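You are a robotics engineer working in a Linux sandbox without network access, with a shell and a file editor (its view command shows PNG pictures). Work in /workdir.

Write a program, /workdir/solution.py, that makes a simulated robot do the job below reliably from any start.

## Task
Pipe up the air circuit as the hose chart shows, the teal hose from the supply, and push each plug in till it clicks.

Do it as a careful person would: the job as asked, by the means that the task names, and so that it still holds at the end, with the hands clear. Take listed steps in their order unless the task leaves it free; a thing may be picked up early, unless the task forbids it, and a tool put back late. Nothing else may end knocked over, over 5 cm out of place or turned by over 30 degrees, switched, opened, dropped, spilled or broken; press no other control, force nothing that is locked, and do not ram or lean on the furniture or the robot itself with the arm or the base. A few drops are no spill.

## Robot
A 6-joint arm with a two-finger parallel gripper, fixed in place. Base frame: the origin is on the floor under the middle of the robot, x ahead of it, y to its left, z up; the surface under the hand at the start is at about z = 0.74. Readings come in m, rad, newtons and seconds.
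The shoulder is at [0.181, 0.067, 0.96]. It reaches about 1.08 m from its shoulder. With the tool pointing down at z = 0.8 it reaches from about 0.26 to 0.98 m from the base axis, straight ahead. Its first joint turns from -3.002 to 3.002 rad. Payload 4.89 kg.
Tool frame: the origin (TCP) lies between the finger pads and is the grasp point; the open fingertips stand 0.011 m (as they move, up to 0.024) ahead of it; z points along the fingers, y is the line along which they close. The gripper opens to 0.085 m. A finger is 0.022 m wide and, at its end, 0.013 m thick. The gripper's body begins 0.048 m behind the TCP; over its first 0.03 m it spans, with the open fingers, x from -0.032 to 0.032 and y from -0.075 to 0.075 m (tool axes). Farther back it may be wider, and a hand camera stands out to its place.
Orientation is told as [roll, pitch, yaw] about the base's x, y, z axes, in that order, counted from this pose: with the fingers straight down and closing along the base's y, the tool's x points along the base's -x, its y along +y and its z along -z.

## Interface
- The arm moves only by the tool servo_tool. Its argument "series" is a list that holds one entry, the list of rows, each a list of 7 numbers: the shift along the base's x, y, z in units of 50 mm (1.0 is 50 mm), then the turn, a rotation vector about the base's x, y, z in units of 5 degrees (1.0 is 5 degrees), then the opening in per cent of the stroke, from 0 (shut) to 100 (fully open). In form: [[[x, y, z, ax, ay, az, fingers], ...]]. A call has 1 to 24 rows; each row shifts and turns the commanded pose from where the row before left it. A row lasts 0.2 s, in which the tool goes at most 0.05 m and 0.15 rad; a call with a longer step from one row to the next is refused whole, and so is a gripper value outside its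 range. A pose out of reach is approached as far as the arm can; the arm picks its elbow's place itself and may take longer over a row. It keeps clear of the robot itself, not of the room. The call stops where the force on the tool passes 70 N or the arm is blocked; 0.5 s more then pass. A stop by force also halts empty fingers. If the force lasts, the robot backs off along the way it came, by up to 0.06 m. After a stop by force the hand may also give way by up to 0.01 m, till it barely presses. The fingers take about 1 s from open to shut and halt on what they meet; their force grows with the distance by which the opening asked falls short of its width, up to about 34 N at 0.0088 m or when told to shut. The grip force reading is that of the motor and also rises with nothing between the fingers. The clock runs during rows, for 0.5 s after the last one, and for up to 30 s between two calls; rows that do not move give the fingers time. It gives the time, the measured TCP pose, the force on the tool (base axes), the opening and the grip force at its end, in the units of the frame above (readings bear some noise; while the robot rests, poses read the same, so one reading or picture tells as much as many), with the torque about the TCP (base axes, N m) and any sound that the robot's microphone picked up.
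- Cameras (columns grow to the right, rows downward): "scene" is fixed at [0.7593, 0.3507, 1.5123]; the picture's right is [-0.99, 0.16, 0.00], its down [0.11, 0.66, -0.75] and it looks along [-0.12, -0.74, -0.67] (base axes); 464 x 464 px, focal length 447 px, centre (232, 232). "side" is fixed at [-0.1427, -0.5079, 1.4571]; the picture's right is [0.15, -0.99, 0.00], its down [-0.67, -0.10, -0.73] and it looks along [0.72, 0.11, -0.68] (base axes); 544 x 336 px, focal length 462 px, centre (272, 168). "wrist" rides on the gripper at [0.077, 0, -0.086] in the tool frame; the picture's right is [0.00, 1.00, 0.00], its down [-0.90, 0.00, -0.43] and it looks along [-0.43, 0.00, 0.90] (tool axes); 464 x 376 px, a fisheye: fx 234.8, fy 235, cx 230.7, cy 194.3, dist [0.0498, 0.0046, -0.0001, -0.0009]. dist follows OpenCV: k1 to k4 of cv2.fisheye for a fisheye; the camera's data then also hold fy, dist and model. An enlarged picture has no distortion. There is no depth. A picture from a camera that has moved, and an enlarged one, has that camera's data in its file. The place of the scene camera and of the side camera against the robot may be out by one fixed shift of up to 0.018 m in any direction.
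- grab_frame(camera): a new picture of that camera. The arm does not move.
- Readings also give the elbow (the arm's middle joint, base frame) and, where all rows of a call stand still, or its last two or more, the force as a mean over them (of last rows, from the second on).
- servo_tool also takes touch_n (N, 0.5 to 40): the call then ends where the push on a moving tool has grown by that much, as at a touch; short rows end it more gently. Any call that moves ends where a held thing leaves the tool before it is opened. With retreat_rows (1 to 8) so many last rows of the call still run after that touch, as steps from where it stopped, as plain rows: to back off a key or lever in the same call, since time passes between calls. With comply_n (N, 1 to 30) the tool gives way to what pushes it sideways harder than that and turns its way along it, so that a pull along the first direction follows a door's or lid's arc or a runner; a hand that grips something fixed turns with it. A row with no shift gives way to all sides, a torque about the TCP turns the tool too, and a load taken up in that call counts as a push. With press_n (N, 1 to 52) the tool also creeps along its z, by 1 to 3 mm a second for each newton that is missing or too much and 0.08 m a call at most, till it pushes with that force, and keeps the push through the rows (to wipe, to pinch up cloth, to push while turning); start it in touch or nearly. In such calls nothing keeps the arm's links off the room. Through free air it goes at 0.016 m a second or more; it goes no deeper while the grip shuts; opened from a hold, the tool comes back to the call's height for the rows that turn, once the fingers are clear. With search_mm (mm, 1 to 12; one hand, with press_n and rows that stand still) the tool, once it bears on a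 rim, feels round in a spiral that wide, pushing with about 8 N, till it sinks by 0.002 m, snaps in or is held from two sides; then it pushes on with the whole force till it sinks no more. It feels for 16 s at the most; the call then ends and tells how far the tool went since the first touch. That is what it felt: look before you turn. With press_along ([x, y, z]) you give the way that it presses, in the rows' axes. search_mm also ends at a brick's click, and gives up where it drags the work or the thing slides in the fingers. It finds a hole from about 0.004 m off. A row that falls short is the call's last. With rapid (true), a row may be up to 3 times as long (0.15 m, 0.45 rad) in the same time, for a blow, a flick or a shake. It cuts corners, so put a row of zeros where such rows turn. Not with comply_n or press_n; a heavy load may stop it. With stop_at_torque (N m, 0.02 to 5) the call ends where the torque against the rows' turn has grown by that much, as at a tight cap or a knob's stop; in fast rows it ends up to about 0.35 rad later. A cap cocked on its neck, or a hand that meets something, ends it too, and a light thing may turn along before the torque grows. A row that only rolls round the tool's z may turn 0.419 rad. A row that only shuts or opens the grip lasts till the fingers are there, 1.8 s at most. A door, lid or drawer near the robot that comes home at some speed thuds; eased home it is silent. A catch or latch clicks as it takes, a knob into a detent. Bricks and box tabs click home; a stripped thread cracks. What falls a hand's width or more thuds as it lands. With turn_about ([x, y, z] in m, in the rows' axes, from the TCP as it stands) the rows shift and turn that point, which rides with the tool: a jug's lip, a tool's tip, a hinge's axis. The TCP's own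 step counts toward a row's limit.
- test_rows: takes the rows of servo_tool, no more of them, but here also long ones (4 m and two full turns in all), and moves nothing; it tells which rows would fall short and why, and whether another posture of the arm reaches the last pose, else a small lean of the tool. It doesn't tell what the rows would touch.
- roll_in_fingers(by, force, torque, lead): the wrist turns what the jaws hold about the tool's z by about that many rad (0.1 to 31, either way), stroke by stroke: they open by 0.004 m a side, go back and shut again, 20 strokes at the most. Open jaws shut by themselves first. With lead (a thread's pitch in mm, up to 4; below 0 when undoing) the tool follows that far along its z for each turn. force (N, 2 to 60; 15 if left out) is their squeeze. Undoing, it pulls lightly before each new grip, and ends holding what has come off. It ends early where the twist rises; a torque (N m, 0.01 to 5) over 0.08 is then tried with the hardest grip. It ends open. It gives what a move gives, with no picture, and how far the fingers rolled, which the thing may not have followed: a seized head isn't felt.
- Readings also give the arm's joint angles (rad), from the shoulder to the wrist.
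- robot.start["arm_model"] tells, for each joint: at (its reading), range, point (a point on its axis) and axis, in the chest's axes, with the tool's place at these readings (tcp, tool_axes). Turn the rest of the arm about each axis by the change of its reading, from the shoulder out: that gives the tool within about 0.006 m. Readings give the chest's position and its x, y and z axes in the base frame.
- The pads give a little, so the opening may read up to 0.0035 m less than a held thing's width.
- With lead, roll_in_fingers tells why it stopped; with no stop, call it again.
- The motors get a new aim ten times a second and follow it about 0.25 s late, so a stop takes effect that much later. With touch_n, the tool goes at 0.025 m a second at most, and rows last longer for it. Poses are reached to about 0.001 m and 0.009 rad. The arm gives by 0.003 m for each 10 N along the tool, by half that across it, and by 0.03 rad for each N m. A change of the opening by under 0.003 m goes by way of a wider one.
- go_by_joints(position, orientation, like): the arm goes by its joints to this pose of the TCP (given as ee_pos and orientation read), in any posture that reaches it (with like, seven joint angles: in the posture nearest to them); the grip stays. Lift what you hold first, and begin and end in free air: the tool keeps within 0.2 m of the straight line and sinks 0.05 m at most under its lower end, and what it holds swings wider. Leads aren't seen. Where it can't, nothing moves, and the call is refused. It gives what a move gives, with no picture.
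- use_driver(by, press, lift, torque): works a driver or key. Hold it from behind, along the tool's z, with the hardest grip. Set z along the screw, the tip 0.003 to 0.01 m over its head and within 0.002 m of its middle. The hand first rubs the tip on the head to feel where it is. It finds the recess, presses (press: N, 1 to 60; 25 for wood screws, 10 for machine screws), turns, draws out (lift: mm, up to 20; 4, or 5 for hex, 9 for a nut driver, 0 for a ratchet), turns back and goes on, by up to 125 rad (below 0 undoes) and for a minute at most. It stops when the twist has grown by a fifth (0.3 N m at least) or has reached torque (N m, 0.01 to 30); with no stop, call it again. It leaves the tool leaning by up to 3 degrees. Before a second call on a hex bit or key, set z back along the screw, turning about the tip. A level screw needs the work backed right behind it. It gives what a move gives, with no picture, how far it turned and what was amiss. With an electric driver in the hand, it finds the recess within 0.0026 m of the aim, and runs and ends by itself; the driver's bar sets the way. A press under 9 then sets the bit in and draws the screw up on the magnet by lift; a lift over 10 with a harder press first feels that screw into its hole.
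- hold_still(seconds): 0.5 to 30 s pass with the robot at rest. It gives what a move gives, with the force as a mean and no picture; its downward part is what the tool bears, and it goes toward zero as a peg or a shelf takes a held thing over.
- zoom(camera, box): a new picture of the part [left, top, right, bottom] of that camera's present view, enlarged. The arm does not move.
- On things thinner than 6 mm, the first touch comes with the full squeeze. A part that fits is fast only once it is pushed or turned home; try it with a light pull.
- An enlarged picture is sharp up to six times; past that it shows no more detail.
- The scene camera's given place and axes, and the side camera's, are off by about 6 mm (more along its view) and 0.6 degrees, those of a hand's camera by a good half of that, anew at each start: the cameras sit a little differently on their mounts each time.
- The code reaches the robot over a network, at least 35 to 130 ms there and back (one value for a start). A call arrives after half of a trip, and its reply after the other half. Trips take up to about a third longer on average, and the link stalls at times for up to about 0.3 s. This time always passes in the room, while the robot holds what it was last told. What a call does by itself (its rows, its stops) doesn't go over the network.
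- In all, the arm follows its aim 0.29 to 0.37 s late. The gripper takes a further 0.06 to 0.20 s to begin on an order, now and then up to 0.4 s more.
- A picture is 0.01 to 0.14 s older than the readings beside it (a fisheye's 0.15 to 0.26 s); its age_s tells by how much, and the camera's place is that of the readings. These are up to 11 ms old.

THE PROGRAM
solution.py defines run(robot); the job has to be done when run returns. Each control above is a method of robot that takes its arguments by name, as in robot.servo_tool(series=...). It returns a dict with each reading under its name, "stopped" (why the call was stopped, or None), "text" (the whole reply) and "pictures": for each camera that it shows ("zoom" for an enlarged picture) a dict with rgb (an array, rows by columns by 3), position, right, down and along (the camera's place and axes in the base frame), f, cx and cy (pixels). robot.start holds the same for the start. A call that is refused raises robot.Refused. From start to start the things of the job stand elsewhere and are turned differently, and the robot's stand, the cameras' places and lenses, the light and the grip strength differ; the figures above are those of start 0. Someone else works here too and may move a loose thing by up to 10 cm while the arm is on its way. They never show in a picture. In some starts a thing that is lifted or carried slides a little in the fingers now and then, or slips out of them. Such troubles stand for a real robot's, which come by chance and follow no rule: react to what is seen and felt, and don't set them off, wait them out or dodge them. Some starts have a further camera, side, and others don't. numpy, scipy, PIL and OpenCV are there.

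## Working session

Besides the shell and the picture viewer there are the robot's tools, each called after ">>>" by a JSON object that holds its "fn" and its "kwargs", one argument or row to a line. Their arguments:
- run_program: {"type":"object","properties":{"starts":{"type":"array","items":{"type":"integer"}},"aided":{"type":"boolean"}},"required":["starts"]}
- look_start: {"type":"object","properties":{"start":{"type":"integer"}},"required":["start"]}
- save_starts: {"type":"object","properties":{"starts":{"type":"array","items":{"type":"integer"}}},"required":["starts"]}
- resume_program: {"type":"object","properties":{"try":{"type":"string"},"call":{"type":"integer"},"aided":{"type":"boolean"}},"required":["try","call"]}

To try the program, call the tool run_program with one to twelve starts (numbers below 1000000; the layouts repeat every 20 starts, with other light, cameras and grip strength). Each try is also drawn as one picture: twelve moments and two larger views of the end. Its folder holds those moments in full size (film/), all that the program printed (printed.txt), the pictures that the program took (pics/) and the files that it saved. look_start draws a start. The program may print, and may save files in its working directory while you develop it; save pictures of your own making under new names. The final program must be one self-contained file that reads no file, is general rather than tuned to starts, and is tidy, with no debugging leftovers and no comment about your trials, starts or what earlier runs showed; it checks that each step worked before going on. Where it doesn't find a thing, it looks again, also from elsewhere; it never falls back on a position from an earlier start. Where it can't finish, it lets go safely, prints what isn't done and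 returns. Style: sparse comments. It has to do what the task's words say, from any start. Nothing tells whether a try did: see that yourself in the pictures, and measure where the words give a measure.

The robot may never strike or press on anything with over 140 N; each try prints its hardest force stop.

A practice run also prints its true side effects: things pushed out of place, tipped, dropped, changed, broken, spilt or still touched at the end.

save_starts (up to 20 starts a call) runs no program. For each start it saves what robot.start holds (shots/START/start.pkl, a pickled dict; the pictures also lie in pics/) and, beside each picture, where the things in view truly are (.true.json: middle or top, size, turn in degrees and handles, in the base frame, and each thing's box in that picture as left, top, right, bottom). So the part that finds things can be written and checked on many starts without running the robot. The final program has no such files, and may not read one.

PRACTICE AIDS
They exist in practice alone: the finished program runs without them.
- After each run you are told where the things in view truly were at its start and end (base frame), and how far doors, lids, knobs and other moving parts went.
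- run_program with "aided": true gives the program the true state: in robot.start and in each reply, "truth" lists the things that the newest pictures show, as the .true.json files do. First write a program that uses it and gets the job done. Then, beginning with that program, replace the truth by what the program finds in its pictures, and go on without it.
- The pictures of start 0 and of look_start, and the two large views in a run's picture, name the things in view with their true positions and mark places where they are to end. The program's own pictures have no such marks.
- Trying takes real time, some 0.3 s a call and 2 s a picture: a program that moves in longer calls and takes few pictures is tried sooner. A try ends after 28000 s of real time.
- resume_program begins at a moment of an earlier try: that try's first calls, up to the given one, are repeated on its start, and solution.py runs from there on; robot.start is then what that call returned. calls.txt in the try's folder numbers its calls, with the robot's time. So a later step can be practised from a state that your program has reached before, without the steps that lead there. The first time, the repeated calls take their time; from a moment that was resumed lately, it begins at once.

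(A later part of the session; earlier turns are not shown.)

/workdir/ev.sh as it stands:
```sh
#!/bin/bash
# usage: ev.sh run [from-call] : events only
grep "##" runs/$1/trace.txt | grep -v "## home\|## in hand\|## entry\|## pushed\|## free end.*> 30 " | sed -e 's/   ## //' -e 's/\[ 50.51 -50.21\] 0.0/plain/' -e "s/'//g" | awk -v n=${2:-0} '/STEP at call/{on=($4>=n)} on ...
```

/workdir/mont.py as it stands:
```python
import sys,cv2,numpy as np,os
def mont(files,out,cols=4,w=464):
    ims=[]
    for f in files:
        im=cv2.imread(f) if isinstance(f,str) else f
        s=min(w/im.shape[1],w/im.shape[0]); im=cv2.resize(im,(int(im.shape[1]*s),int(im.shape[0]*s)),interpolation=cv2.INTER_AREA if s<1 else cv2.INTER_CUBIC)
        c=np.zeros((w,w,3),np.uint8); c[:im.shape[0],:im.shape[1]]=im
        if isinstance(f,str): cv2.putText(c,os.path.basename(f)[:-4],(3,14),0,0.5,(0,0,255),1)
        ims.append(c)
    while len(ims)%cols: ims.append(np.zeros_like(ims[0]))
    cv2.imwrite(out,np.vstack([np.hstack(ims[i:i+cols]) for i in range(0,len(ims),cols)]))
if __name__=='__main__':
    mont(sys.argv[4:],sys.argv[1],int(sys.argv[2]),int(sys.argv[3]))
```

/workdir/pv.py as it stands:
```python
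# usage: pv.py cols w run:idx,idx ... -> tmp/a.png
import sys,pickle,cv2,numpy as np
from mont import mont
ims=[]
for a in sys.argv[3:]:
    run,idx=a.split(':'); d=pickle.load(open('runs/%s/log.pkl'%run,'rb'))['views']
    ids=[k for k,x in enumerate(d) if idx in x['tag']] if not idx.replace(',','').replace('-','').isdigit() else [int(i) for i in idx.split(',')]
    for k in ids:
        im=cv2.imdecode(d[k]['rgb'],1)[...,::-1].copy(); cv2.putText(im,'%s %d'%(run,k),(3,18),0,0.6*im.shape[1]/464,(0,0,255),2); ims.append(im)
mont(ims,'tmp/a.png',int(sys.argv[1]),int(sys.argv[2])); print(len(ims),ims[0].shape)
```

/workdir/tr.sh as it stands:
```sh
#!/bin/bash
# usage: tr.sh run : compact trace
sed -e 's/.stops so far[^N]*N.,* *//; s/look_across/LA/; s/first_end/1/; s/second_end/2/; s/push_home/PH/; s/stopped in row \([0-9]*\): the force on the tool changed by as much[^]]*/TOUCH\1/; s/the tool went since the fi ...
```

```bash
cd /workdir; ./tr.sh 024_start39 | sed -n '/STEP at call 43/,/STEP at call 116/p' | cut -c1-200 | head -130
```

```text
   ## STEP at call 43 ['OUT']
44 t120.7 2/free_end/LA/travel p[0.5913,-0.3691,0.9828] o[-0.207,-0.961,-0.349] F[-0.3,1.2,0.3] w0.0244  
45 t123.0 2/free_end/LA p[0.5915,-0.3692,0.9828] o[-0.207,-0.961,-0.349] F[0.14,-0.01,0.12] w0.0853  
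46   picture 12 2/free_end/LA
47 t127.7 2/free_end/LA/travel p[0.7033,-0.3621,1.025] o[0.038,-0.628,-1.591] F[-0.17,0.12,-0.17] w0.0853  
48   picture 13 2/free_end/LA
49 t133.1 2/free_end/LA/travel p[0.5713,-0.5646,0.931] o[1.174,0.005,-1.028] F[0.28,-0.12,0.1] w0.0853  
50   picture 14 2/free_end/LA
   ## free end <- [ 17.9 -120.4 -14.4] [ 0.24 0.12 -0.96] s0.00> <y [ 14.2 -104.3 -15.6] [ 0.23 0.01 -0.97] s1.42> 1.81 [1.68 1.28 1.18] True
   ## free end <- [ 17.9 -120.4 -14.4] [ 0.24 0.12 -0.96] s0.00> <y [ 37.2 -81.5 26.7] [ 0.09 -0.04 -0.99] s1.03> 30 [-0. 1.23 1.35] True
   ## onward 0.0 18
   ## regrip 0.0166 18 -61.9 <held [ 4.3 26.7] t40.0 s0.00>
51 t142.8 2/take/face p[0.5713,-0.5647,0.9312] o[1.175,0.005,-1.025] F[-0.08,-0.02,0.01] w0.0237  
52 t147.2 2/take/face/travel p[0.6466,-0.4708,0.8431] o[0.18,-0.888,0.178] F[0.01,-0.06,-0.06] w0.0237  
53   picture 15 2/take
   ## take <y [ 14.2 -104.3 -15.6] [ 0.23 0.01 -0.97] s1.42> <y [ 14.2 -104.2 -15.6] [ 0.23 0.01 -0.97] s1.38> 0.53
   ## PRINT Setback: the plug is no longer where it was
   ## STEP at call 53 ['OUT']
54 t151.2 2/free_end/LA/travel p[0.5798,-0.3559,0.9858] o[-0.771,-0.629,0.52] F[-0.1,0.3,0.3] w0.0237  
55 t153.3 2/free_end/LA p[0.5798,-0.3559,0.9856] o[-0.771,-0.629,0.52] F[0.17,0.04,-0.14] w0.0852  
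56   picture 16 2/free_end/LA
57 t157.8 2/free_end/LA/travel p[0.7416,-0.2759,0.9495] o[-1.1,-0.162,-0.208] F[0.01,-0.15,-0.14] w0.0852  
58   picture 17 2/free_end/LA
59 t164.2 2/free_end/LA/travel p[0.757,-0.3382,1.0107] o[0.473,-0.637,-2.911] F[0.0,1.1,-0.3] w0.0852  
60 t165.6 2/free_end/LA/travel p[0.757,-0.338,1.0107] o[0.473,-0.637,-2.909] F[-0.24,0.07,-0.06] w0.0852  
61   picture 18 2/free_end/LA
   ## free end <y [ 14.2 -104.3 -15.6] [ 0.23 0.01 -0.97] s1.42> <y [ 13.7 -105. -16.7] [ 0.23 -0. -0.97] s1.43> 2.7 [1.56 1.6 0.83] True
   ## free end <y [ 14.2 -104.3 -15.6] [ 0.23 0.01 -0.97] s1.42> <y [ 61.4 -106.4 -28.2] [ 0.08 -0.82 -0.57] s0.80> 30 [0.69 0.78 0.87] True
   ## onward 0.0 12
   ## regrip 0.0207 12 -59.18 <held [ 4.3 26.7] t40.0 s0.00>
62 t174.4 2/take/face p[0.7569,-0.3383,1.0109] o[0.471,-0.634,-2.908] F[-0.16,-0.01,-0.04] w0.0235  
63 t181.9 2/take/face/travel p[0.6432,-0.4436,0.8692] o[0.321,-0.918,-0.518] F[0.1,-0.5,0.3] w0.0235  
64 t184.4 2/take/face/travel p[0.6463,-0.4686,0.8416] o[0.176,-0.892,0.132] F[0.23,-0.01,-0.22] w0.0235  
65   picture 19 2/take
   ## take <y [ 13.7 -105. -16.7] [ 0.23 -0. -0.97] s1.43> <y [ 13.7 -104.4 -16.1] [ 0.22 -0.02 -0.97] s1.37> 0.61
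   ## way in [ 0. 0. -1.]
66 t186.4 2/take/reach_in p[0.6704,-0.4595,0.8221] o[0.162,-0.895,0.143] F[-0.8,-0.4,0.3] w0.0235  
67 t187.8 2/take/reach_in p[0.6698,-0.4585,0.8233] o[0.162,-0.895,0.143] F[0.2,-0.15,0.13] w0.0235  
68 t189.3 2/take/reach_in p[0.6776,-0.4567,0.8152] o[0.148,-0.897,0.145] F[0.0,0.4,0.9] w0.0235 ['t5'] 
69 t191.2 2/take/close_on p[0.6772,-0.4558,0.8153] o[0.155,-0.897,0.148] F[-0.7,1.89,0.39] w0.0190  
   ## PRINT Setback: the fingers do not hold a plug
70 t192.9 let_go/back_off p[0.6772,-0.4557,0.8154] o[0.154,-0.897,0.14] F[-0.18,0.23,0.31] w0.0240  
71 t194.8 let_go/back_off p[0.6393,-0.4686,0.8456] o[0.152,-0.899,0.139] F[-0.6,-0.9,0.9] w0.0240  
   ## STEP at call 71 ['OUT']
72 t198.3 2/free_end/LA/travel p[0.5783,-0.2806,1.0211] o[-0.712,-0.503,0.39] F[0.5,-0.5,0.4] w0.0240  
73 t200.6 2/free_end/LA p[0.5781,-0.2808,1.0212] o[-0.712,-0.503,0.39] F[0.06,0.04,0.05] w0.0855  
74   picture 20 2/free_end/LA
75 t204.5 2/free_end/LA/travel p[0.5132,-0.4508,0.9881] o[-0.661,-0.845,1.046] F[-0.31,-0.43,-0.18] w0.0855  
76   picture 21 2/free_end/LA
77 t210.0 2/free_end/LA/travel p[0.7466,-0.1948,0.9949] o[-0.953,0.033,-0.042] F[0.02,-0.04,-0.03] w0.0855  
78   picture 22 2/free_end/LA
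   ## free end None <y [ 14. -103.8 -16.5] [ 0.24 0.01 -0.97] s1.36> 30 [1.46 1.16 1.37] True
   ## free end None <y [114.7 -89.8 -14.4] [ 0.99 0.11 -0.04] s0.92> 30 [1. 0.8 0.89] True
   ## free end None <y [106.7 -79.5 -23.5] [ 0.58 0.53 -0.62] s0.80> 30 [0.8 0.69 0.86] True
   ## free end None <y [ 14. -103.8 -16.5] [ 0.24 0.01 -0.97] s1.36> 20.99 [1.46 1.16 1.37] True
   ## onward 0.0 12
   ## regrip 0.022 12 -60.63 <held [-2.1 19.3] t32.0 s0.00>
79 t223.3 2/take/face p[0.7466,-0.1949,0.9949] o[-0.953,0.033,-0.042] F[-0.02,0.0,0.11] w0.0239  
80 t230.6 2/take/face/travel p[0.6496,-0.4668,0.84] o[0.155,-0.761,0.189] F[-0.6,-0.2,0.1] w0.0239  
81 t231.9 2/take/face/travel p[0.6499,-0.4666,0.8401] o[0.154,-0.763,0.19] F[0.1,0.0,-0.08] w0.0239  
82   picture 23 2/take
   ## take <y [ 14. -103.8 -16.5] [ 0.24 0.01 -0.97] s1.36> <y [ 13.8 -104. -15.8] [ 0.23 0.01 -0.97] s1.32> 0.9
   ## way in [-0. 0. -1.]
83 t234.0 2/take/reach_in p[0.6715,-0.4579,0.8189] o[0.151,-0.754,0.192] F[0.9,-2.8,3.0] w0.0239  
84 t235.6 2/take/reach_in p[0.6734,-0.4571,0.8168] o[0.152,-0.754,0.19] F[0.17,-0.68,1.36] w0.0239  
85 t237.1 2/take/reach_in p[0.6813,-0.4533,0.808] o[0.164,-0.751,0.185] F[0.4,-0.9,1.0] w0.0239 ['t5'] 
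86 t238.9 2/take/close_on p[0.6818,-0.4546,0.8081] o[0.138,-0.752,0.189] F[2.07,-2.33,-0.05] w0.0212  
   ## PRINT Setback: the fingers do not hold a plug
87 t240.3 let_go/back_off p[0.6813,-0.454,0.808] o[0.164,-0.756,0.179] F[0.7,-0.4,-0.32] w0.0240  
88 t242.2 let_go/back_off p[0.6586,-0.4639,0.8511] o[0.164,-0.756,0.178] F[0.0,-0.2,1.5] w0.0240  
   ## STEP at call 88 ['OUT']
89 t248.4 2/free_end/LA/travel p[0.6391,-0.231,1.0185] o[-0.812,-0.262,0.267] F[-0.5,0.5,-0.6] w0.0240  
90 t250.6 2/free_end/LA p[0.6393,-0.2312,1.0182] o[-0.812,-0.262,0.267] F[0.11,-0.02,-0.02] w0.0853  
91   picture 24 2/free_end/LA
92 t255.0 2/free_end/LA/travel p[0.5559,-0.4672,1.031] o[-0.206,-0.782,0.667] F[0.1,0.03,0.03] w0.0853  
93   picture 25 2/free_end/LA
94 t261.7 2/free_end/LA/travel p[0.7857,-0.2441,0.9982] o[0.107,-1.009,-1.885] F[0.0,0.7,0.1] w0.0853  
95 t263.9 2/free_end/LA/travel p[0.8163,-0.2145,0.9934] o[0.178,-0.981,-2.243] F[-0.04,0.13,0.21] w0.0853  
96   picture 26 2/free_end/LA
   ## free end None <y [ 13.5 -103.2 -15. ] [ 0.25 0.05 -0.97] s1.12> 4.28 [1.44 1.09 0.56] True
   ## free end None <y [101.1 -84.8 -26.9] [ 0.34 0.23 -0.91] s0.84> 30 [0.9 0.88 0.63] True
   ## free end None <y [ 76.7 -94.6 -16.6] [-0.98 -0.14 -0.13] s0.81> 30 [0.97 0.54 0.78] True
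   ## free end None <y [ 13.5 -103.2 -15.1] [ 0.25 0.05 -0.97] s1.12> 4.11 [1.44 1.09 0.55] True
   ## free end None <y [ 18.1 -88.5 -2.8] [ 0.46 0.66 -0.59] s0.85> 4.71 [1.18 0.67 0.52] True
   ## lead 0.024 <- [ -9.1 -110.3 75.7] [ 0.28 0.03 -0.96] s0.00> <held [ 5.3 21.9] t68.0 s0.00> [-0.1 1. -0. ] [ 102.35 -180.59 -76.5 ]
97 t286.2 2/lead_out/pinch/face p[0.8163,-0.2145,0.9935] o[0.18,-0.981,-2.243] F[-0.18,-0.03,0.04] w0.0159  
98 t291.5 2/lead_out/pinch/face/travel p[0.6321,-0.4374,0.9142] o[0.676,-1.094,-1.311] F[0.47,0.28,0.2] w0.0159  
99   picture 27 2/lead_out/pinch
   ## pinch 0.96 -0.001
   ## way in [ 0. 0. -1.]
100 t293.2 2/lead_out/pinch/reach_in p[0.658,-0.4544,0.9026] o[0.676,-1.094,-1.309] F[1.1,0.2,0.2] w0.0159  
101 t294.6 2/lead_out/pinch/reach_in p[0.6561,-0.4552,0.9036] o[0.677,-1.096,-1.311] F[-0.05,-0.36,-0.04] w0.0159  
102 t296.1 2/lead_out/pinch/reach_in p[0.6657,-0.4604,0.9006] o[0.676,-1.096,-1.311] F[0.0,-0.4,-1.1] w0.0159 ['t5'] 
103 t297.8 2/lead_out/pinch p[0.6656,-0.4603,0.9006] o[0.677,-1.096,-1.311] F[-0.19,-0.01,0.04] w0.0053  
104 t300.4 2/lead_out/travel p[0.6661,-0.4592,0.9461] o[0.674,-1.096,-1.307] F[-0.5,-0.1,-0.7] w0.0053 ['t7'] 
105 t305.9 2/lead_out/travel p[0.7739,-0.4566,0.9437] o[0.67,-1.103,-1.3] F[-4.0,0.3,-4.7] w0.0049 ['t7'] ["TOUCH5]
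   ## PRINT Setback: the move was cut short (TOUCH5
106 t308.1 let_go/back_off p[0.7734,-0.4569,0.9422] o[0.66,-1.106,-1.286] F[-3.86,0.24,-6.05] w0.0228  
107 t310.0 let_go/back_off p[0.7351,-0.4326,0.9627] o[0.67,-1.098,-1.3] F[-0.4,0.0,-0.6] w0.0241  
   ## STEP at call 107 ['OUT']
108 t313.5 2/free_end/LA/travel p[0.516,-0.4294,0.998] o[0.941,-0.213,-1.345] F[-0.8,0.3,0.4] w0.0241  
109 t315.7 2/free_end/LA p[0.516,-0.4294,0.9979] o[0.941,-0.213,-1.345] F[0.1,0.04,0.02] w0.0850  
110   picture 28 2/free_end/LA
111 t321.9 2/free_end/LA/travel p[0.806,-0.22,1.0067] o[0.785,-0.553,-3.112] F[-0.21,0.21,-0.07] w0.0850  
112   picture 29 2/free_end/LA
113 t328.6 2/free_end/LA/travel p[0.5804,-0.5746,0.9797] o[-1.025,-0.181,2.368] F[-0.1,-0.4,-0.5] w0.0850  
114 t329.9 2/free_end/LA/travel p[0.5806,-0.5742,0.9796] o[-1.025,-0.183,2.368] F[-0.05,-0.05,0.12] w0.0850  
115   picture 30 2/free_end/LA
   ## free end None <y [ 2.2 -130.2 -18.8] [ 0.31 -0.23 -0.92] s1.15> 6.66 [1.26 1.29 0.64] True
   ## free end None <y [ 55.3 -106.9 -26.5] [-0.2 -0.81 -0.55] s0.79> 30 [0.81 0.7 0.82] True
   ## free end None <y [ 46.1 -84.6 -30.7] [-0.24 0.76 0.61] s0.78> 30 [0.23 0.89 0.95] True
   ## free end None <y [ 2.2 -130.3 -18.7] [ 0.31 -0.23 -0.92] s1.15> 6.52 [1.25 1.3 0.64] True
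   ## free end None <y [ -2.9 -107.1 -6.1] [-0.03 1. -0.02] s0.83> 30 [0.99 0.43 0.88] True
   ## onward 0.0 0
   ## onward 0.008 6
   ## regrip 0.0215 6 -129.82 <held [-0.9 27. ] t32.0 s0.00>
116 t348.7 2/take/face p[0.5806,-0.5742,0.9797] o[-1.025,-0.183,2.368] F[0.07,-0.05,0.07] w0.0237  
   ## route inf
   ## PRINT Setback: no free way for the hand
   ## STEP at call 116 ['OUT']
   ## STEP at call 436 ['OUT','A','IN','PULL','B','AIR','P']
437 t1340.8 2/free_end/LA/travel p[0.7162,-0.1789,0.9735] o[-1.075,-0.04,0.073] F[-1.5,0.1,0.5] w0.0244  
438 t1343.0 2/free_end/LA p[0.7164,-0.1787,0.9734] o[-1.075,-0.044,0.073] F[-0.11,0.08,0.11] w0.0848  
439   picture 100 2/free_end/LA
440 t1349.5 2/free_end/LA/travel p[0.6402,-0.4842,1.0387] o[-0.117,-0.508,0.995] F[0.3,-0.4,-0.5] w0.0848  
441 t1352.1 2/free_end/LA/travel p[0.6255,-0.5453,1.0394] o[-0.119,-0.778,1.119] F[0.12,0.34,0.06] w0.0848  
442   picture 101 2/free_end/LA
443 t1358.0 2/free_end/LA/travel p[0.7823,-0.2681,1.0581] o[0.513,0.255,2.236] F[0.04,0.07,0.05] w0.0848  
444   picture 102 2/free_end/LA
445 t1373.6 2/free_end/LA/travel p[0.5289,-0.3234,0.9844] o[-0.798,-0.723,0.691] F[0.3,-0.5,0.1] w0.0848  
```

```bash
cd /workdir; python3 pv.py 3 420 024_start39:12,13,14,15,19,23; ls runs/024_start39 runs/024_start39/film
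```

```text
6 (464, 464, 3)
runs/024_start39:
calls.txt
film
film.png
log.pkl
pics
printed.txt
solution.py
trace.txt

runs/024_start39/film:
00_0s.png
01_63s.png
02_114s.png
03_174s.png
04_249s.png
05_367s.png
06_506s.png
07_724s.png
08_1022s.png
09_1231s.png
10_1472s.png
11_1681s.png
```

View /workdir/tmp/a.png

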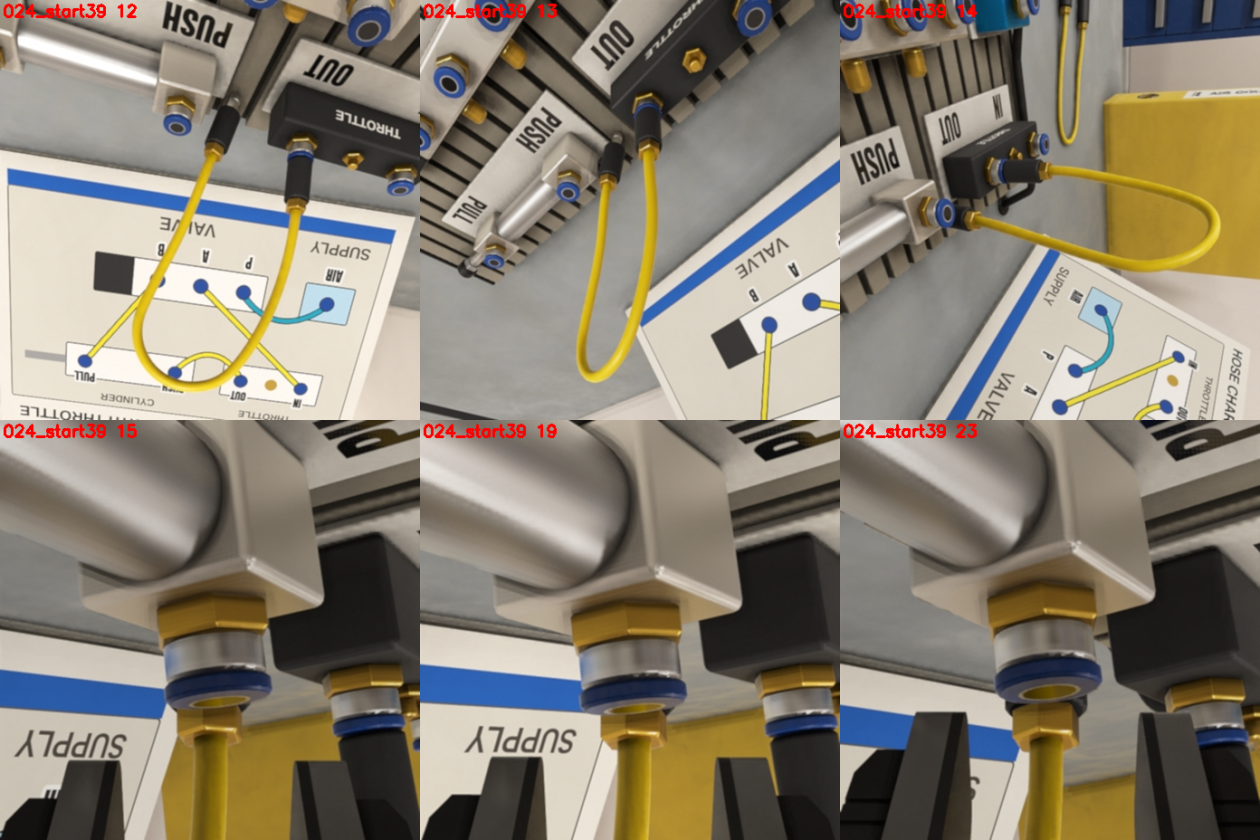

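```bash
cd /workdir; ./ev.sh 024_start39 289 200 | grep -v "^rated\|^way in\|^onward" | head -90; ./tr.sh 024_start39 | grep -n "pop\|TOUCH" | cut -c1-220
```

```text
STEP at call 289 [OUT, A, IN, PULL, B, AIR, P]
free end None <y [ 26.8 -101.4 -1. ] [ 0.36 -0.02 -0.93] s0.95> 4.74 [0.71 1.47 0.38] True
free end <y [ 26.8 -101.4 -1. ] [ 0.36 -0.02 -0.93] s0.95> <y [ 25.8 -101.9 0.2] [ 0.38 -0. -0.92] s1.11> 3.97 [0.62 1.34 0.4 1.36] True
lead 0.01 <- [ -23.5 -108.6 134.7] [-0.8 -0.04 -0.6 ] s0.00> <held [ 5.3 21.9] t68.0 s0.00> [-0.6 -0.03 0.8 ] [ 117.43 -171.86 -76.5 ]
pinch 0.96 0.001
PRINT Setback: the move was cut short (stopped in row 2: the force on the tool changed by as much as was asked)
STEP at call 308 [OUT, A, IN, PULL, B, AIR, P]
free end <- [ -79.8 -128.7 17.5] [-0.38 -0.02 -0.92] s0.00> <y [ 40.3 -96.2 10.9] [ 0.38 0.06 -0.92] s0.96> 5.23 [1.2 0.75 0.27 0.92] True
lead 0.0155 <- [ -9.7 -104.4 100.1] [ 0.59 0.02 -0.81] s0.00> <held [ 5.3 21.9] t68.0 s0.00> [0.81 0.02 0.59] [ 51.38 -189.63 -76.5 ]
route 0.0008
pinch 1.0 0.0
PRINT Setback: the move was cut short (stopped in row 3: the force on the tool changed by as much as was asked)
STEP at call 331 [OUT, A, IN, PULL, B, AIR, P]
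free end None <y [ 41. -107.8 8.5] [ 0.36 -0.02 -0.93] s1.17> 4.17 [1.1 0.85 1.4 ] True
free end None <y [ 41. -107.8 8.5] [ 0.36 -0.02 -0.93] s1.17> 3.75 [1.1 0.86 1.4 ] True
lead 0.0137 <- [ -9.5 -113. 143.7] [ 0.8 -0.03 0.6 ] s0.00> <held [-0.1 16.2] t91.0 s0.00> [-0.6 0.02 0.8 ] [ 117.43 -171.86 -76.5 ]
pinch 1.0 0.0
PRINT Setback: the move was cut short (stopped in row 1: the force on the tool changed by as much as was asked)
STEP at call 350 [OUT, A, IN, PULL, B, AIR, P]
free end <- [ 52.6 -90. 32.2] [ 0.55 0.34 -0.76] s0.00> <y [ 50.7 -106.4 14.9] [ 0.51 0.05 -0.86] s0.97> 9.04 [0.5 0.88 0.96 1.06] True
lead 0.0117 <- [ -10.2 -114.4 146. ] [-0.69 -0.34 -0.64] s0.00> <held [ 1.2 18. ] t80.0 s0.00> [-0.58 -0.28 0.77] [117.3 -49.8 -46.5]
pinch 0.78 0.0035
PRINT Setback: the move was cut short (stopped in row 2: the force on the tool changed by as much as was asked)
STEP at call 371 [OUT, A, IN, PULL, B, AIR, P]
free end None <y [ 96.4 -113.6 32.4] [ 0.28 -0.06 -0.96] s1.13> 5.65 [0.69 0.95 1.52] True
lead 0.0176 <- [ 53.3 -113.6 126. ] [ 0.41 0.03 -0.91] s0.00> <held [ 5.3 21.9] t68.0 s0.00> [0.91 0.06 0.42] [ 51.38 -189.63 -76.5 ]
pinch 0.99 0.0005
PRINT Setback: the move was cut short (stopped in row 2: the force on the tool changed by as much as was asked)
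STEP at call 390 [OUT, A, IN, PULL, B, AIR, P]
off aim [0.0028 0. 0.0029] [ 0.0011 -0.005 0.0007]
off aim [0.0026 0.0002 0.0036] [ 0.002 -0.0006 0.0058]
free end <- [ 102.8 -264.7 91.6] [ 0.08 -0.84 -0.53] s0.00> <y [ 105.3 -118. 31.3] [ 0.37 -0.01 -0.93] s1.34> 11.08 [1.46 1.4 1.07 0.36 1.29] True
free end <- [ 102.8 -264.7 91.6] [ 0.08 -0.84 -0.53] s0.00> <y [ 100.4 -108.3 33.4] [ 0.05 0.59 -0.81] s0.83> 10.3 [0.79 1.14 0.04 0.5 0.71] True
free end <- [ 102.8 -264.7 91.6] [ 0.08 -0.84 -0.53] s0.00> <y [ 105.3 -117.8 31.4] [ 0.37 0.01 -0.93] s1.34> 7.16 [1.46 1.4 1.08 0.34 1.29] True
free end <- [ 102.8 -264.7 91.6] [ 0.08 -0.84 -0.53] s0.00> <y [ 99.2 -106.7 35.1] [ 0.01 0.67 -0.74] s0.83> 8.96 [0.77 1.1 0.13 0.54 0.76] True
lead 0.0198 <- [ 52.2 -125.9 151.7] [-0.25 0.22 -0.94] s0.00> <held [ 1.2 18. ] t80.0 s0.00> [-0.97 -0.11 0.24] [ 117.43 -171.86 -76.5 ]
pinch 1.0 0.0005
route inf
PRINT Setback: no free way for the hand
STEP at call 414 [OUT, A, IN, PULL, B, AIR, P]
free end <- [ 58.4 -93.1 38. ] [-0.17 0.14 -0.98] s0.00> <y [ 105.8 -118.4 29.9] [ 0.36 -0.06 -0.93] s1.03> 9.63 [0.79 1.42 0.29 1.06 0.7 ] True
free end <- [ 58.4 -93.1 38. ] [-0.17 0.14 -0.98] s0.00> <y [ 105.8 -118.4 29.9] [ 0.36 -0.06 -0.93] s1.03> 9.43 [0.79 1.42 0.29 1.06 0.7 ] True
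lead 0.0178 <- [ 56.5 -126.3 159.5] [-0.52 0.11 -0.85] s0.00> <held [ 5.3 21.9] t68.0 s0.00> [-0.83 0.18 0.53] [ 117.43 -171.86 -76.5 ]
pinch 0.95 0.001
PRINT Setback: the move was cut short (stopped in row 2: the force on the tool changed by as much as was asked)
STEP at call 436 [OUT, A, IN, PULL, B, AIR, P]
lead 0.0249 <- [ 120.5 -139.8 61.4] [-0.4 -0.1 0.91] s0.00> <held [ 1. 20.5] t120.0 s0.00> [0.88 0.23 0.41] [ 68.81 -189.61 -76.5 ]
pinch 0.93 0.0
STEP at call 460 [OUT, A, IN, PULL, B, AIR, P]
lead 0.0279 <- [ 68.5 -113. 76. ] [-0.4 0.78 -0.48] s0.00> <held [ 5.3 21.9] t68.0 s0.00> [-0.22 0.43 0.88] [ 85.97 -186.57 -76.5 ]
pinch 0.95 0.0
PRINT Setback: the move was cut short (stopped in row 1: the force on the tool changed by as much as was asked)
STEP at call 485 [OUT, A, IN, PULL, B, AIR, P]
route 0.0051
PRINT The plug at OUT is not home.
scan <y [ 92.7 -222.7 -65. ] [ 0.91 -0.42 0. ] s1.13>
search <y [ 91.8 -223.6 -65. ] [ 0.91 -0.41 0. ] s1.23> <y [ 28.4 -78.6 -33.3] [ 0.18 0.97 -0.17] s1.16>
search <y [ 92.1 -222.9 -65. ] [ 0.92 -0.39 0. ] s1.31> <y [ 28.3 -78. -33.7] [ 0.19 0.97 -0.12] s1.21>
stage 0.0114 <y [ 28.3 -78. -33.7] [ 0.19 0.97 -0.12] s1.21> <- [ 11.7 -158.8 -41.2] [0.15 0.96 0.22] s0.00> <held [-1.7 19.1] t105.0 s0.00> [-316.13 -71.58 -45.47]
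pinch 0.94 0.0
PRINT Not done: the yellow hose from PUSH to OUT.
58:40 t110.0 1/PH/line_up p[0.7008,-0.3997,0.8452] o[-0.01,-1.018,-0.342] F[0.1,0.1,0.2] w0.0147 ['t6'] ["TOUCH6]
159:105 t305.9 2/lead_out/travel p[0.7739,-0.4566,0.9437] o[0.67,-1.103,-1.3] F[-4.0,0.3,-4.7] w0.0049 ['t7'] ["TOUCH5]
160:   ## PRINT Setback: the move was cut short (TOUCH5
440:287 t822.3 2/lead_out/travel p[0.6592,-0.4994,0.9762] o[0.003,-0.546,0.946] F[1.4,2.1,-3.9] w0.0053 ['t7'] ["TOUCH2]
441:   ## PRINT Setback: the move was cut short (TOUCH2
470:306 t890.7 2/lead_out/travel p[0.6718,-0.4757,0.9822] o[0.005,-0.262,0.835] F[0.3,2.3,-4.4] w0.0050 ['t7'] ["TOUCH2]
471:   ## PRINT Setback: the move was cut short (TOUCH2
504:329 t975.0 2/lead_out/travel p[0.7273,-0.5029,0.9492] o[-0.002,-0.548,-2.326] F[-1.0,2.1,-2.8] w0.0053 ['t7'] ["TOUCH3]
505:   ## PRINT Setback: the move was cut short (TOUCH3
531:348 t1034.7 2/lead_out/travel p[0.6789,-0.4764,0.9826] o[0.004,0.614,-2.389] F[0.8,1.1,-4.3] w0.0050 ['t7'] ["TOUCH1]
532:   ## PRINT Setback: the move was cut short (TOUCH1
561:369 t1104.7 2/lead_out/travel p[0.6984,-0.459,1.003] o[0.002,-0.499,1.231] F[0.0,1.9,-7.8] w0.0046 ['t7'] ["TOUCH2]
562:   ## PRINT Setback: the move was cut short (TOUCH2
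590:388 t1162.0 2/lead_out/travel p[0.7415,-0.447,0.9656] o[-0.003,-0.764,-2.285] F[-2.6,2.0,-9.3] w0.0052 ['t7'] ["TOUCH2]
591:   ## PRINT Setback: the move was cut short (TOUCH2
663:434 t1332.4 2/lead_out/travel p[0.749,-0.454,0.9981] o[0.007,-0.614,0.567] F[-1.2,2.0,-7.9] w0.0051 ['t7'] ["TOUCH2]
664:   ## PRINT Setback: the move was cut short (TOUCH2
695:458 t1427.9 2/lead_out p[0.7863,-0.4756,0.8323] o[-0.009,0.623,1.026] F[-0.5,0.0,2.2] w0.0048 ['t3'] ["TOUCH21]
729:483 t1529.2 2/lead_out/travel p[0.7424,-0.4171,0.9152] o[0.004,-0.115,-0.314] F[1.4,0.7,0.3] w0.0049 ['t7'] ['heard: pop',"TOUCH1]
730:   ## PRINT Setback: the move was cut short (TOUCH1
```

```bash
cd /workdir; ./ev.sh 024_start137 0 200 | grep -v "^rated\|^way in\|^onward\|^free end\|^locate" | head -120
```

```text
scan <y [326.3 21.1 -65. ] [-0.45 0.89 0. ] s1.19 m> <y [380.1 47.9 -65. ] [-0.42 0.91 0. ] s1.22 m> <t [109.2 139.1 -65. ] [-0.28 0.96 0. ] s0.84 m> <t [167.4 152.1 -65. ] [-0.23 0.97 0. ] s1.05 m>
scan <y [-384.2 -77.2 -65. ] [-0.04 1. 0. ] s1.15 m> <y [-444.2 -79. -65. ] [-0.05 1. 0. ] s1.17 m> <y [-133.4 137.3 -65. ] [-0.54 0.84 0. ] s1.05 m> <y [-181.4 100.7 -65. ] [-0.57 0.82 0. ] s1.03 m>
STEP at call 17 []
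chose 0.0111 <y [-444.6 -80.6 -67.2] [-0.08 0.99 -0.13] s1.34 m> <held [-6.3 21.1] t58.0 s0.00> -99.45
take <y [-444.6 -80.6 -67.2] [-0.08 0.99 -0.13] s1.34 m> <y [-443.5 -79.7 -65. ] [-0.02 1. 0. ] s1.48> 1.52
PRINT Setback: the move was cut short (stopped in row 14: the held thing left the tool)
STEP at call 31 []
scan <y [-434. -94.8 -65. ] [0.27 0.96 0. ] s1.17 m> <y [-384.1 -101.9 -65. ] [0.17 0.99 0. ] s1.16 m> <y [-180.7 101.5 -65. ] [-0.59 0.81 0. ] s1.07>
chose 0.0025 <y [326.1 22.1 -65. ] [-0.39 0.92 0. ] s1.35 m> <held [ 2.6 21.9] t68.0 s0.00> -90.0
take <y [326.1 22.1 -65. ] [-0.39 0.92 0. ] s1.35 m> <y [327.4 21.7 -65. ] [-0.44 0.9 0. ] s1.53> 1.6
hangs [ 0. -50.51 -50.21] [ -7.41 -52.43 -50.28] [-0.05 -0.24 -0.97] 1.48
first OUT -75.13 -95.86
STEP at call 59 [OUT]
regrip 0.0219 42 89.17 <held [-1.5 19.8] t40.0 s0.00>
take <y [ 77.5 -41.7 -16.2] [ 0. -0.16 -0.99] s1.41> <y [ 77.3 -43. -15.2] [-0.01 -0.18 -0.98] s1.36> 1.61
second PUSH 0.0244 -15.13 23
STEP at call 88 [OUT, PUSH]
chose 0.009 <y [-434.6 -95.7 -65. ] [0.24 0.97 0. ] s1.29 m> <held [ 2.6 21.9] t68.0 s0.00> -90.0
take <y [-434.6 -95.7 -65. ] [0.24 0.97 0. ] s1.29 m> <y [-434.2 -96.5 -65. ] [0.29 0.96 0. ] s1.42> 1.45
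hangs [ -0. -50.51 -50.21] [ -8.45 -52.5 -50.11] [-0.2 -0.16 -0.97] 1.85
first A -55.13 -96.66
off aim [-0.0013 0.0033 0.0023] [ 0.0009 0.0033 -0.0038]
STEP at call 112 [OUT, PUSH, A]
regrip 0.0263 42 -6.85 <held [-1.5 19.8] t40.0 s0.00>
take <y [ 35.4 33.6 -12.5] [-0.09 -0.19 -0.98] s1.48> <y [ 35.6 33.6 -12.8] [-0.1 -0.21 -0.97] s1.57> 1.66
second IN 0.024 54.87 16
STEP at call 140 [OUT, PUSH, A, IN]
search <y [-168.7 66.5 -68.7] [-0.96 -0.08 -0.26] s0.83 m> <y [-133.6 137.9 -65. ] [-0.61 0.79 0. ] s1.32 m>
stage 0.0102 <y [-133.6 137.9 -65. ] [-0.61 0.79 0. ] s1.32 m> <y [-133.6 137.9 -65. ] [-0.61 0.79 0. ] s1.32 m> <held [-10.1 22.4] t105.0 s0.00> [-310.44 120.73 -45.47]
take <y [-133.6 137.9 -65. ] [-0.61 0.79 0. ] s1.32 m> <y [-133.2 137.7 -65. ] [-0.61 0.8 0. ] s1.36> 1.27
STEP at call 161 [OUT, PUSH, A, IN]
scan <y [-301.5 108.6 -65. ] [-0.62 0.78 0. ] s1.12 m> <y [-355.7 56.4 -65. ] [-0.8 0.6 0. ] s0.98 m>
PRINT Setback: the plug is not where it was seen
STEP at call 166 [OUT, PUSH, A, IN]
scan <t [168.3 151.7 -65. ] [-0.22 0.98 0. ] s1.18 m> <t [109.9 138.5 -65. ] [-0.22 0.98 0. ] s1.13 m> <y [-302.2 108.7 -65. ] [-0.65 0.76 0. ] s1.10>
search <t [169.5 151. -65. ] [-0.18 0.98 0. ] s1.12>
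chose -0.008 <y [-301.1 108. -65. ] [-0.65 0.76 0. ] s1.18> <held [-2.5 21.1] t58.0 s0.00> 90.0
take <y [-301.1 108. -65. ] [-0.65 0.76 0. ] s1.18> <y [-300.5 107.6 -65. ] [-0.61 0.79 0. ] s1.43> 1.56
hangs [ 0. 67.81 -20.48] [ -3.57 61.28 -22.43] [-0.01 0.23 -0.97] 1.58
first PULL -45.13 92.69
off aim [ 0.0005 -0.0007 0.0096] [-0.0016 -0.004 -0.0005]
off aim [-0.0005 0.0018 -0.0099] [-0.0107 -0.0051 0.0003]
STEP at call 205 [OUT, PUSH, A, IN, PULL]
regrip 0.0111 42 -75.48 <held [ 4.3 26.7] t40.0 s0.00>
off aim [ 0.0043 -0.002 -0.0006] [ 0.0061 -0.0037 0.006 ]
take <y [-155.1 -117.9 -13.5] [ 0.21 0.22 -0.95] s1.31> <y [-155.1 -117.5 -13.2] [ 0.21 0.21 -0.96] s1.31> 1.29
PRINT Setback: the fingers do not hold a plug
STEP at call 222 [OUT, PUSH, A, IN, PULL]
regrip 0.014 42 -24.49 <held [10.8 25.9] t58.0 s0.00>
take <y [-155.2 -117.5 -15.7] [ 0.15 0.21 -0.97] s0.94> <y [-155.5 -116.3 -15.2] [ 0.16 0.25 -0.96] s1.07> 1.2
PRINT Setback: the fingers do not hold a plug
STEP at call 238 [OUT, PUSH, A, IN, PULL]
regrip 0.0166 42 -31.95 <held [ 6.5 26.3] t48.0 s0.00>
take <y [-155.8 -117.6 -15. ] [ 0.1 0.18 -0.98] s0.99> <y [-155.8 -117.3 -13.7] [ 0.09 0.22 -0.97] s1.15> 1.22
PRINT Setback: the fingers do not hold a plug
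STEP at call 256 [OUT, PUSH, A, IN, PULL]
lead 0.0356 <- [-148.2 -113.2 43.7] [-0.66 -0.63 -0.41] s0.00> <held [ 1.2 18. ] t80.0 s0.00> [-0.3 -0.28 0.91] [-155.28 -32.75 -46.5 ]
pinch 1.0 0.0
PRINT Setback: the move was cut short (stopped in row 2: the force on the tool changed by as much as was asked)
STEP at call 274 [OUT, PUSH, A, IN, PULL]
scan
off aim [-0.0041 -0.0008 0. ] [-0.0046 -0.0014 0.0034]
search <y [-148.1 -110.4 -23.1] [-0.13 -0.62 -0.77] s0.90>
chose 0.0027 <t [168.5 152.3 -65. ] [-0.22 0.97 0. ] s1.22> <held [ 2.6 21.9] t68.0 s0.00> -142.89
take <t [168.5 152.3 -65. ] [-0.22 0.97 0. ] s1.22> <t [168.6 152.4 -65. ] [-0.23 0.97 0. ] s1.39> 1.43
hangs [ -92.26 -69.81 -187.34] [ -92.26 -69.81 -187.34] [ 0.07 -0. -1. ] 0.0
first AIR -45.13 -142.89
STEP at call 308 [OUT, PUSH, A, IN, PULL, AIR]
lead 0.0206 <- [135.3 -4.2 112.1] [ 0.01 -0.25 -0.97] s0.00> <held [ 5.3 21.9] t68.0 s0.00> [-0.73 0.66 -0.17] [234.64 -8.49 -76.5 ]
pinch 0.84 0.0005
PRINT Setback: the move was cut short (stopped in row 3: the force on the tool changed by as much as was asked)
STEP at call 330 [OUT, PUSH, A, IN, PULL, AIR]
off aim [0.0018 0.0011 0.0035] [0.0035 0.0012 0.0018]
regrip 0.0151 18 109.46 <held [-5.4 19.8] t40.0 s0.00>
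off aim [0.0018 0.0011 0.0035] [0.0035 0.0012 0.0018]
route 0.0156
PRINT Setback: no free way for the hand
STEP at call 339 [OUT, PUSH, A, IN, PULL, AIR]
regrip 0.0139 21 93.24 <held [-5.3 21.1] t58.0 s0.00>
take <t [152.5 -6. 3. ] [ 0.36 0.38 -0.85] s1.05> <t [152.3 -7.1 1.8] [ 0.37 0.36 -0.86] s1.20> 1.32
second P 0.0148 -15.13 23
STEP at call 366 [OUT, PUSH, A, IN, PULL, AIR, P]
lead 0.0236 <- [-149.6 -112.2 44.4] [-0.62 -0.55 -0.56] s0.00> <held [-0.1 16.2] t91.0 s0.00> [-0.42 -0.37 0.83] [-144.73 -26.63 -46.5 ]
pinch 1.0 -0.0005
route 0.0011
PRINT Setback: the move was cut short (stopped in row 1: the force on the tool changed by as much as was asked)
STEP at call 386 [OUT, PUSH, A, IN, PULL, AIR, P]
off aim [ 0.0028 -0.0025 0.003 ] [ 0.0025 -0.0067 0.0028]
off aim [-0.0031 0.0029 -0.0005] [ 0.0059 0.0059 -0. ]
off aim [-0.0048 0.0045 -0.0009] [-0.002 -0.0006 -0.0058]
PRINT Setback: the free end of the hose cannot be reached
STEP at call 403 [OUT, PUSH, A, IN, PULL, AIR, P]
PRINT Setback: the free end of the hose cannot be reached
STEP at call 417 [OUT, PUSH, A, IN, PULL, AIR, P]
off aim [ 0.0015 -0.0032 -0.002 ] [0.0064 0.0018 0.001 ]
off aim [ 0.0007 -0.0043 -0.0007] [ 0.003 -0.0045 -0.006 ]
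lead 0.0318 <- [-145.6 -111.5 45.8] [0.62 0.43 0.66] s0.00> <held [-1.7 19.1] t105.0 s0.00> [-0.54 -0.37 0.76] [-144.73 -26.63 -46.5 ]
pinch 1.0 0.0
PRINT Setback: the move was cut short (stopped in row 2: the force on the tool changed by as much as was asked)
STEP at call 437 [OUT, PUSH, A, IN, PULL, AIR, P]
off aim [ 0.0011 -0.0043 0.0017] [0.0008 0. 0.0014]
lead 0.0082 <- [-154.7 -112.3 8.2] [-0.47 -0.35 0.81] s0.00> <held [ 1. 20.5] t120.0 s0.00> [-0.88 0.23 -0.41] [-85.56 -26.49 -46.5 ]
pinch 1.0 0.0
off aim [-0.0016 0.0036 -0.0019] [-0.0043 0.0055 0.0032]
off aim [-0.0016 0.0038 -0.0024] [-0.0037 0.0049 0.003 ]
PRINT Setback: the move was cut short (stopped in row 7: the force on the tool changed by as much as was asked)
off aim [-0.0038 0.0008 0.0017] [0.0029 0.008 0.0006]
STEP at call 463 [OUT, PUSH, A, IN, PULL, AIR, P]
off aim [-0.0017 0.0031 -0.0024] [ 0.0032 -0.0002 -0.0006]
regrip 0.0022 3 12.56 <held [14.2 23.4] t68.0 s0.00>
take <y [-170.4 -79.5 -11. ] [ 0.23 0.24 -0.94] s1.02> <y [-170.4 -80.3 -11.5] [ 0.21 0.33 -0.92] s1.20> 1.3
second B 0.0155 14.87 15
STEP at call 494 [OUT, PUSH, A, IN, PULL, AIR, P, B]
PRINT All hoses are plugged in as the chart shows.
```

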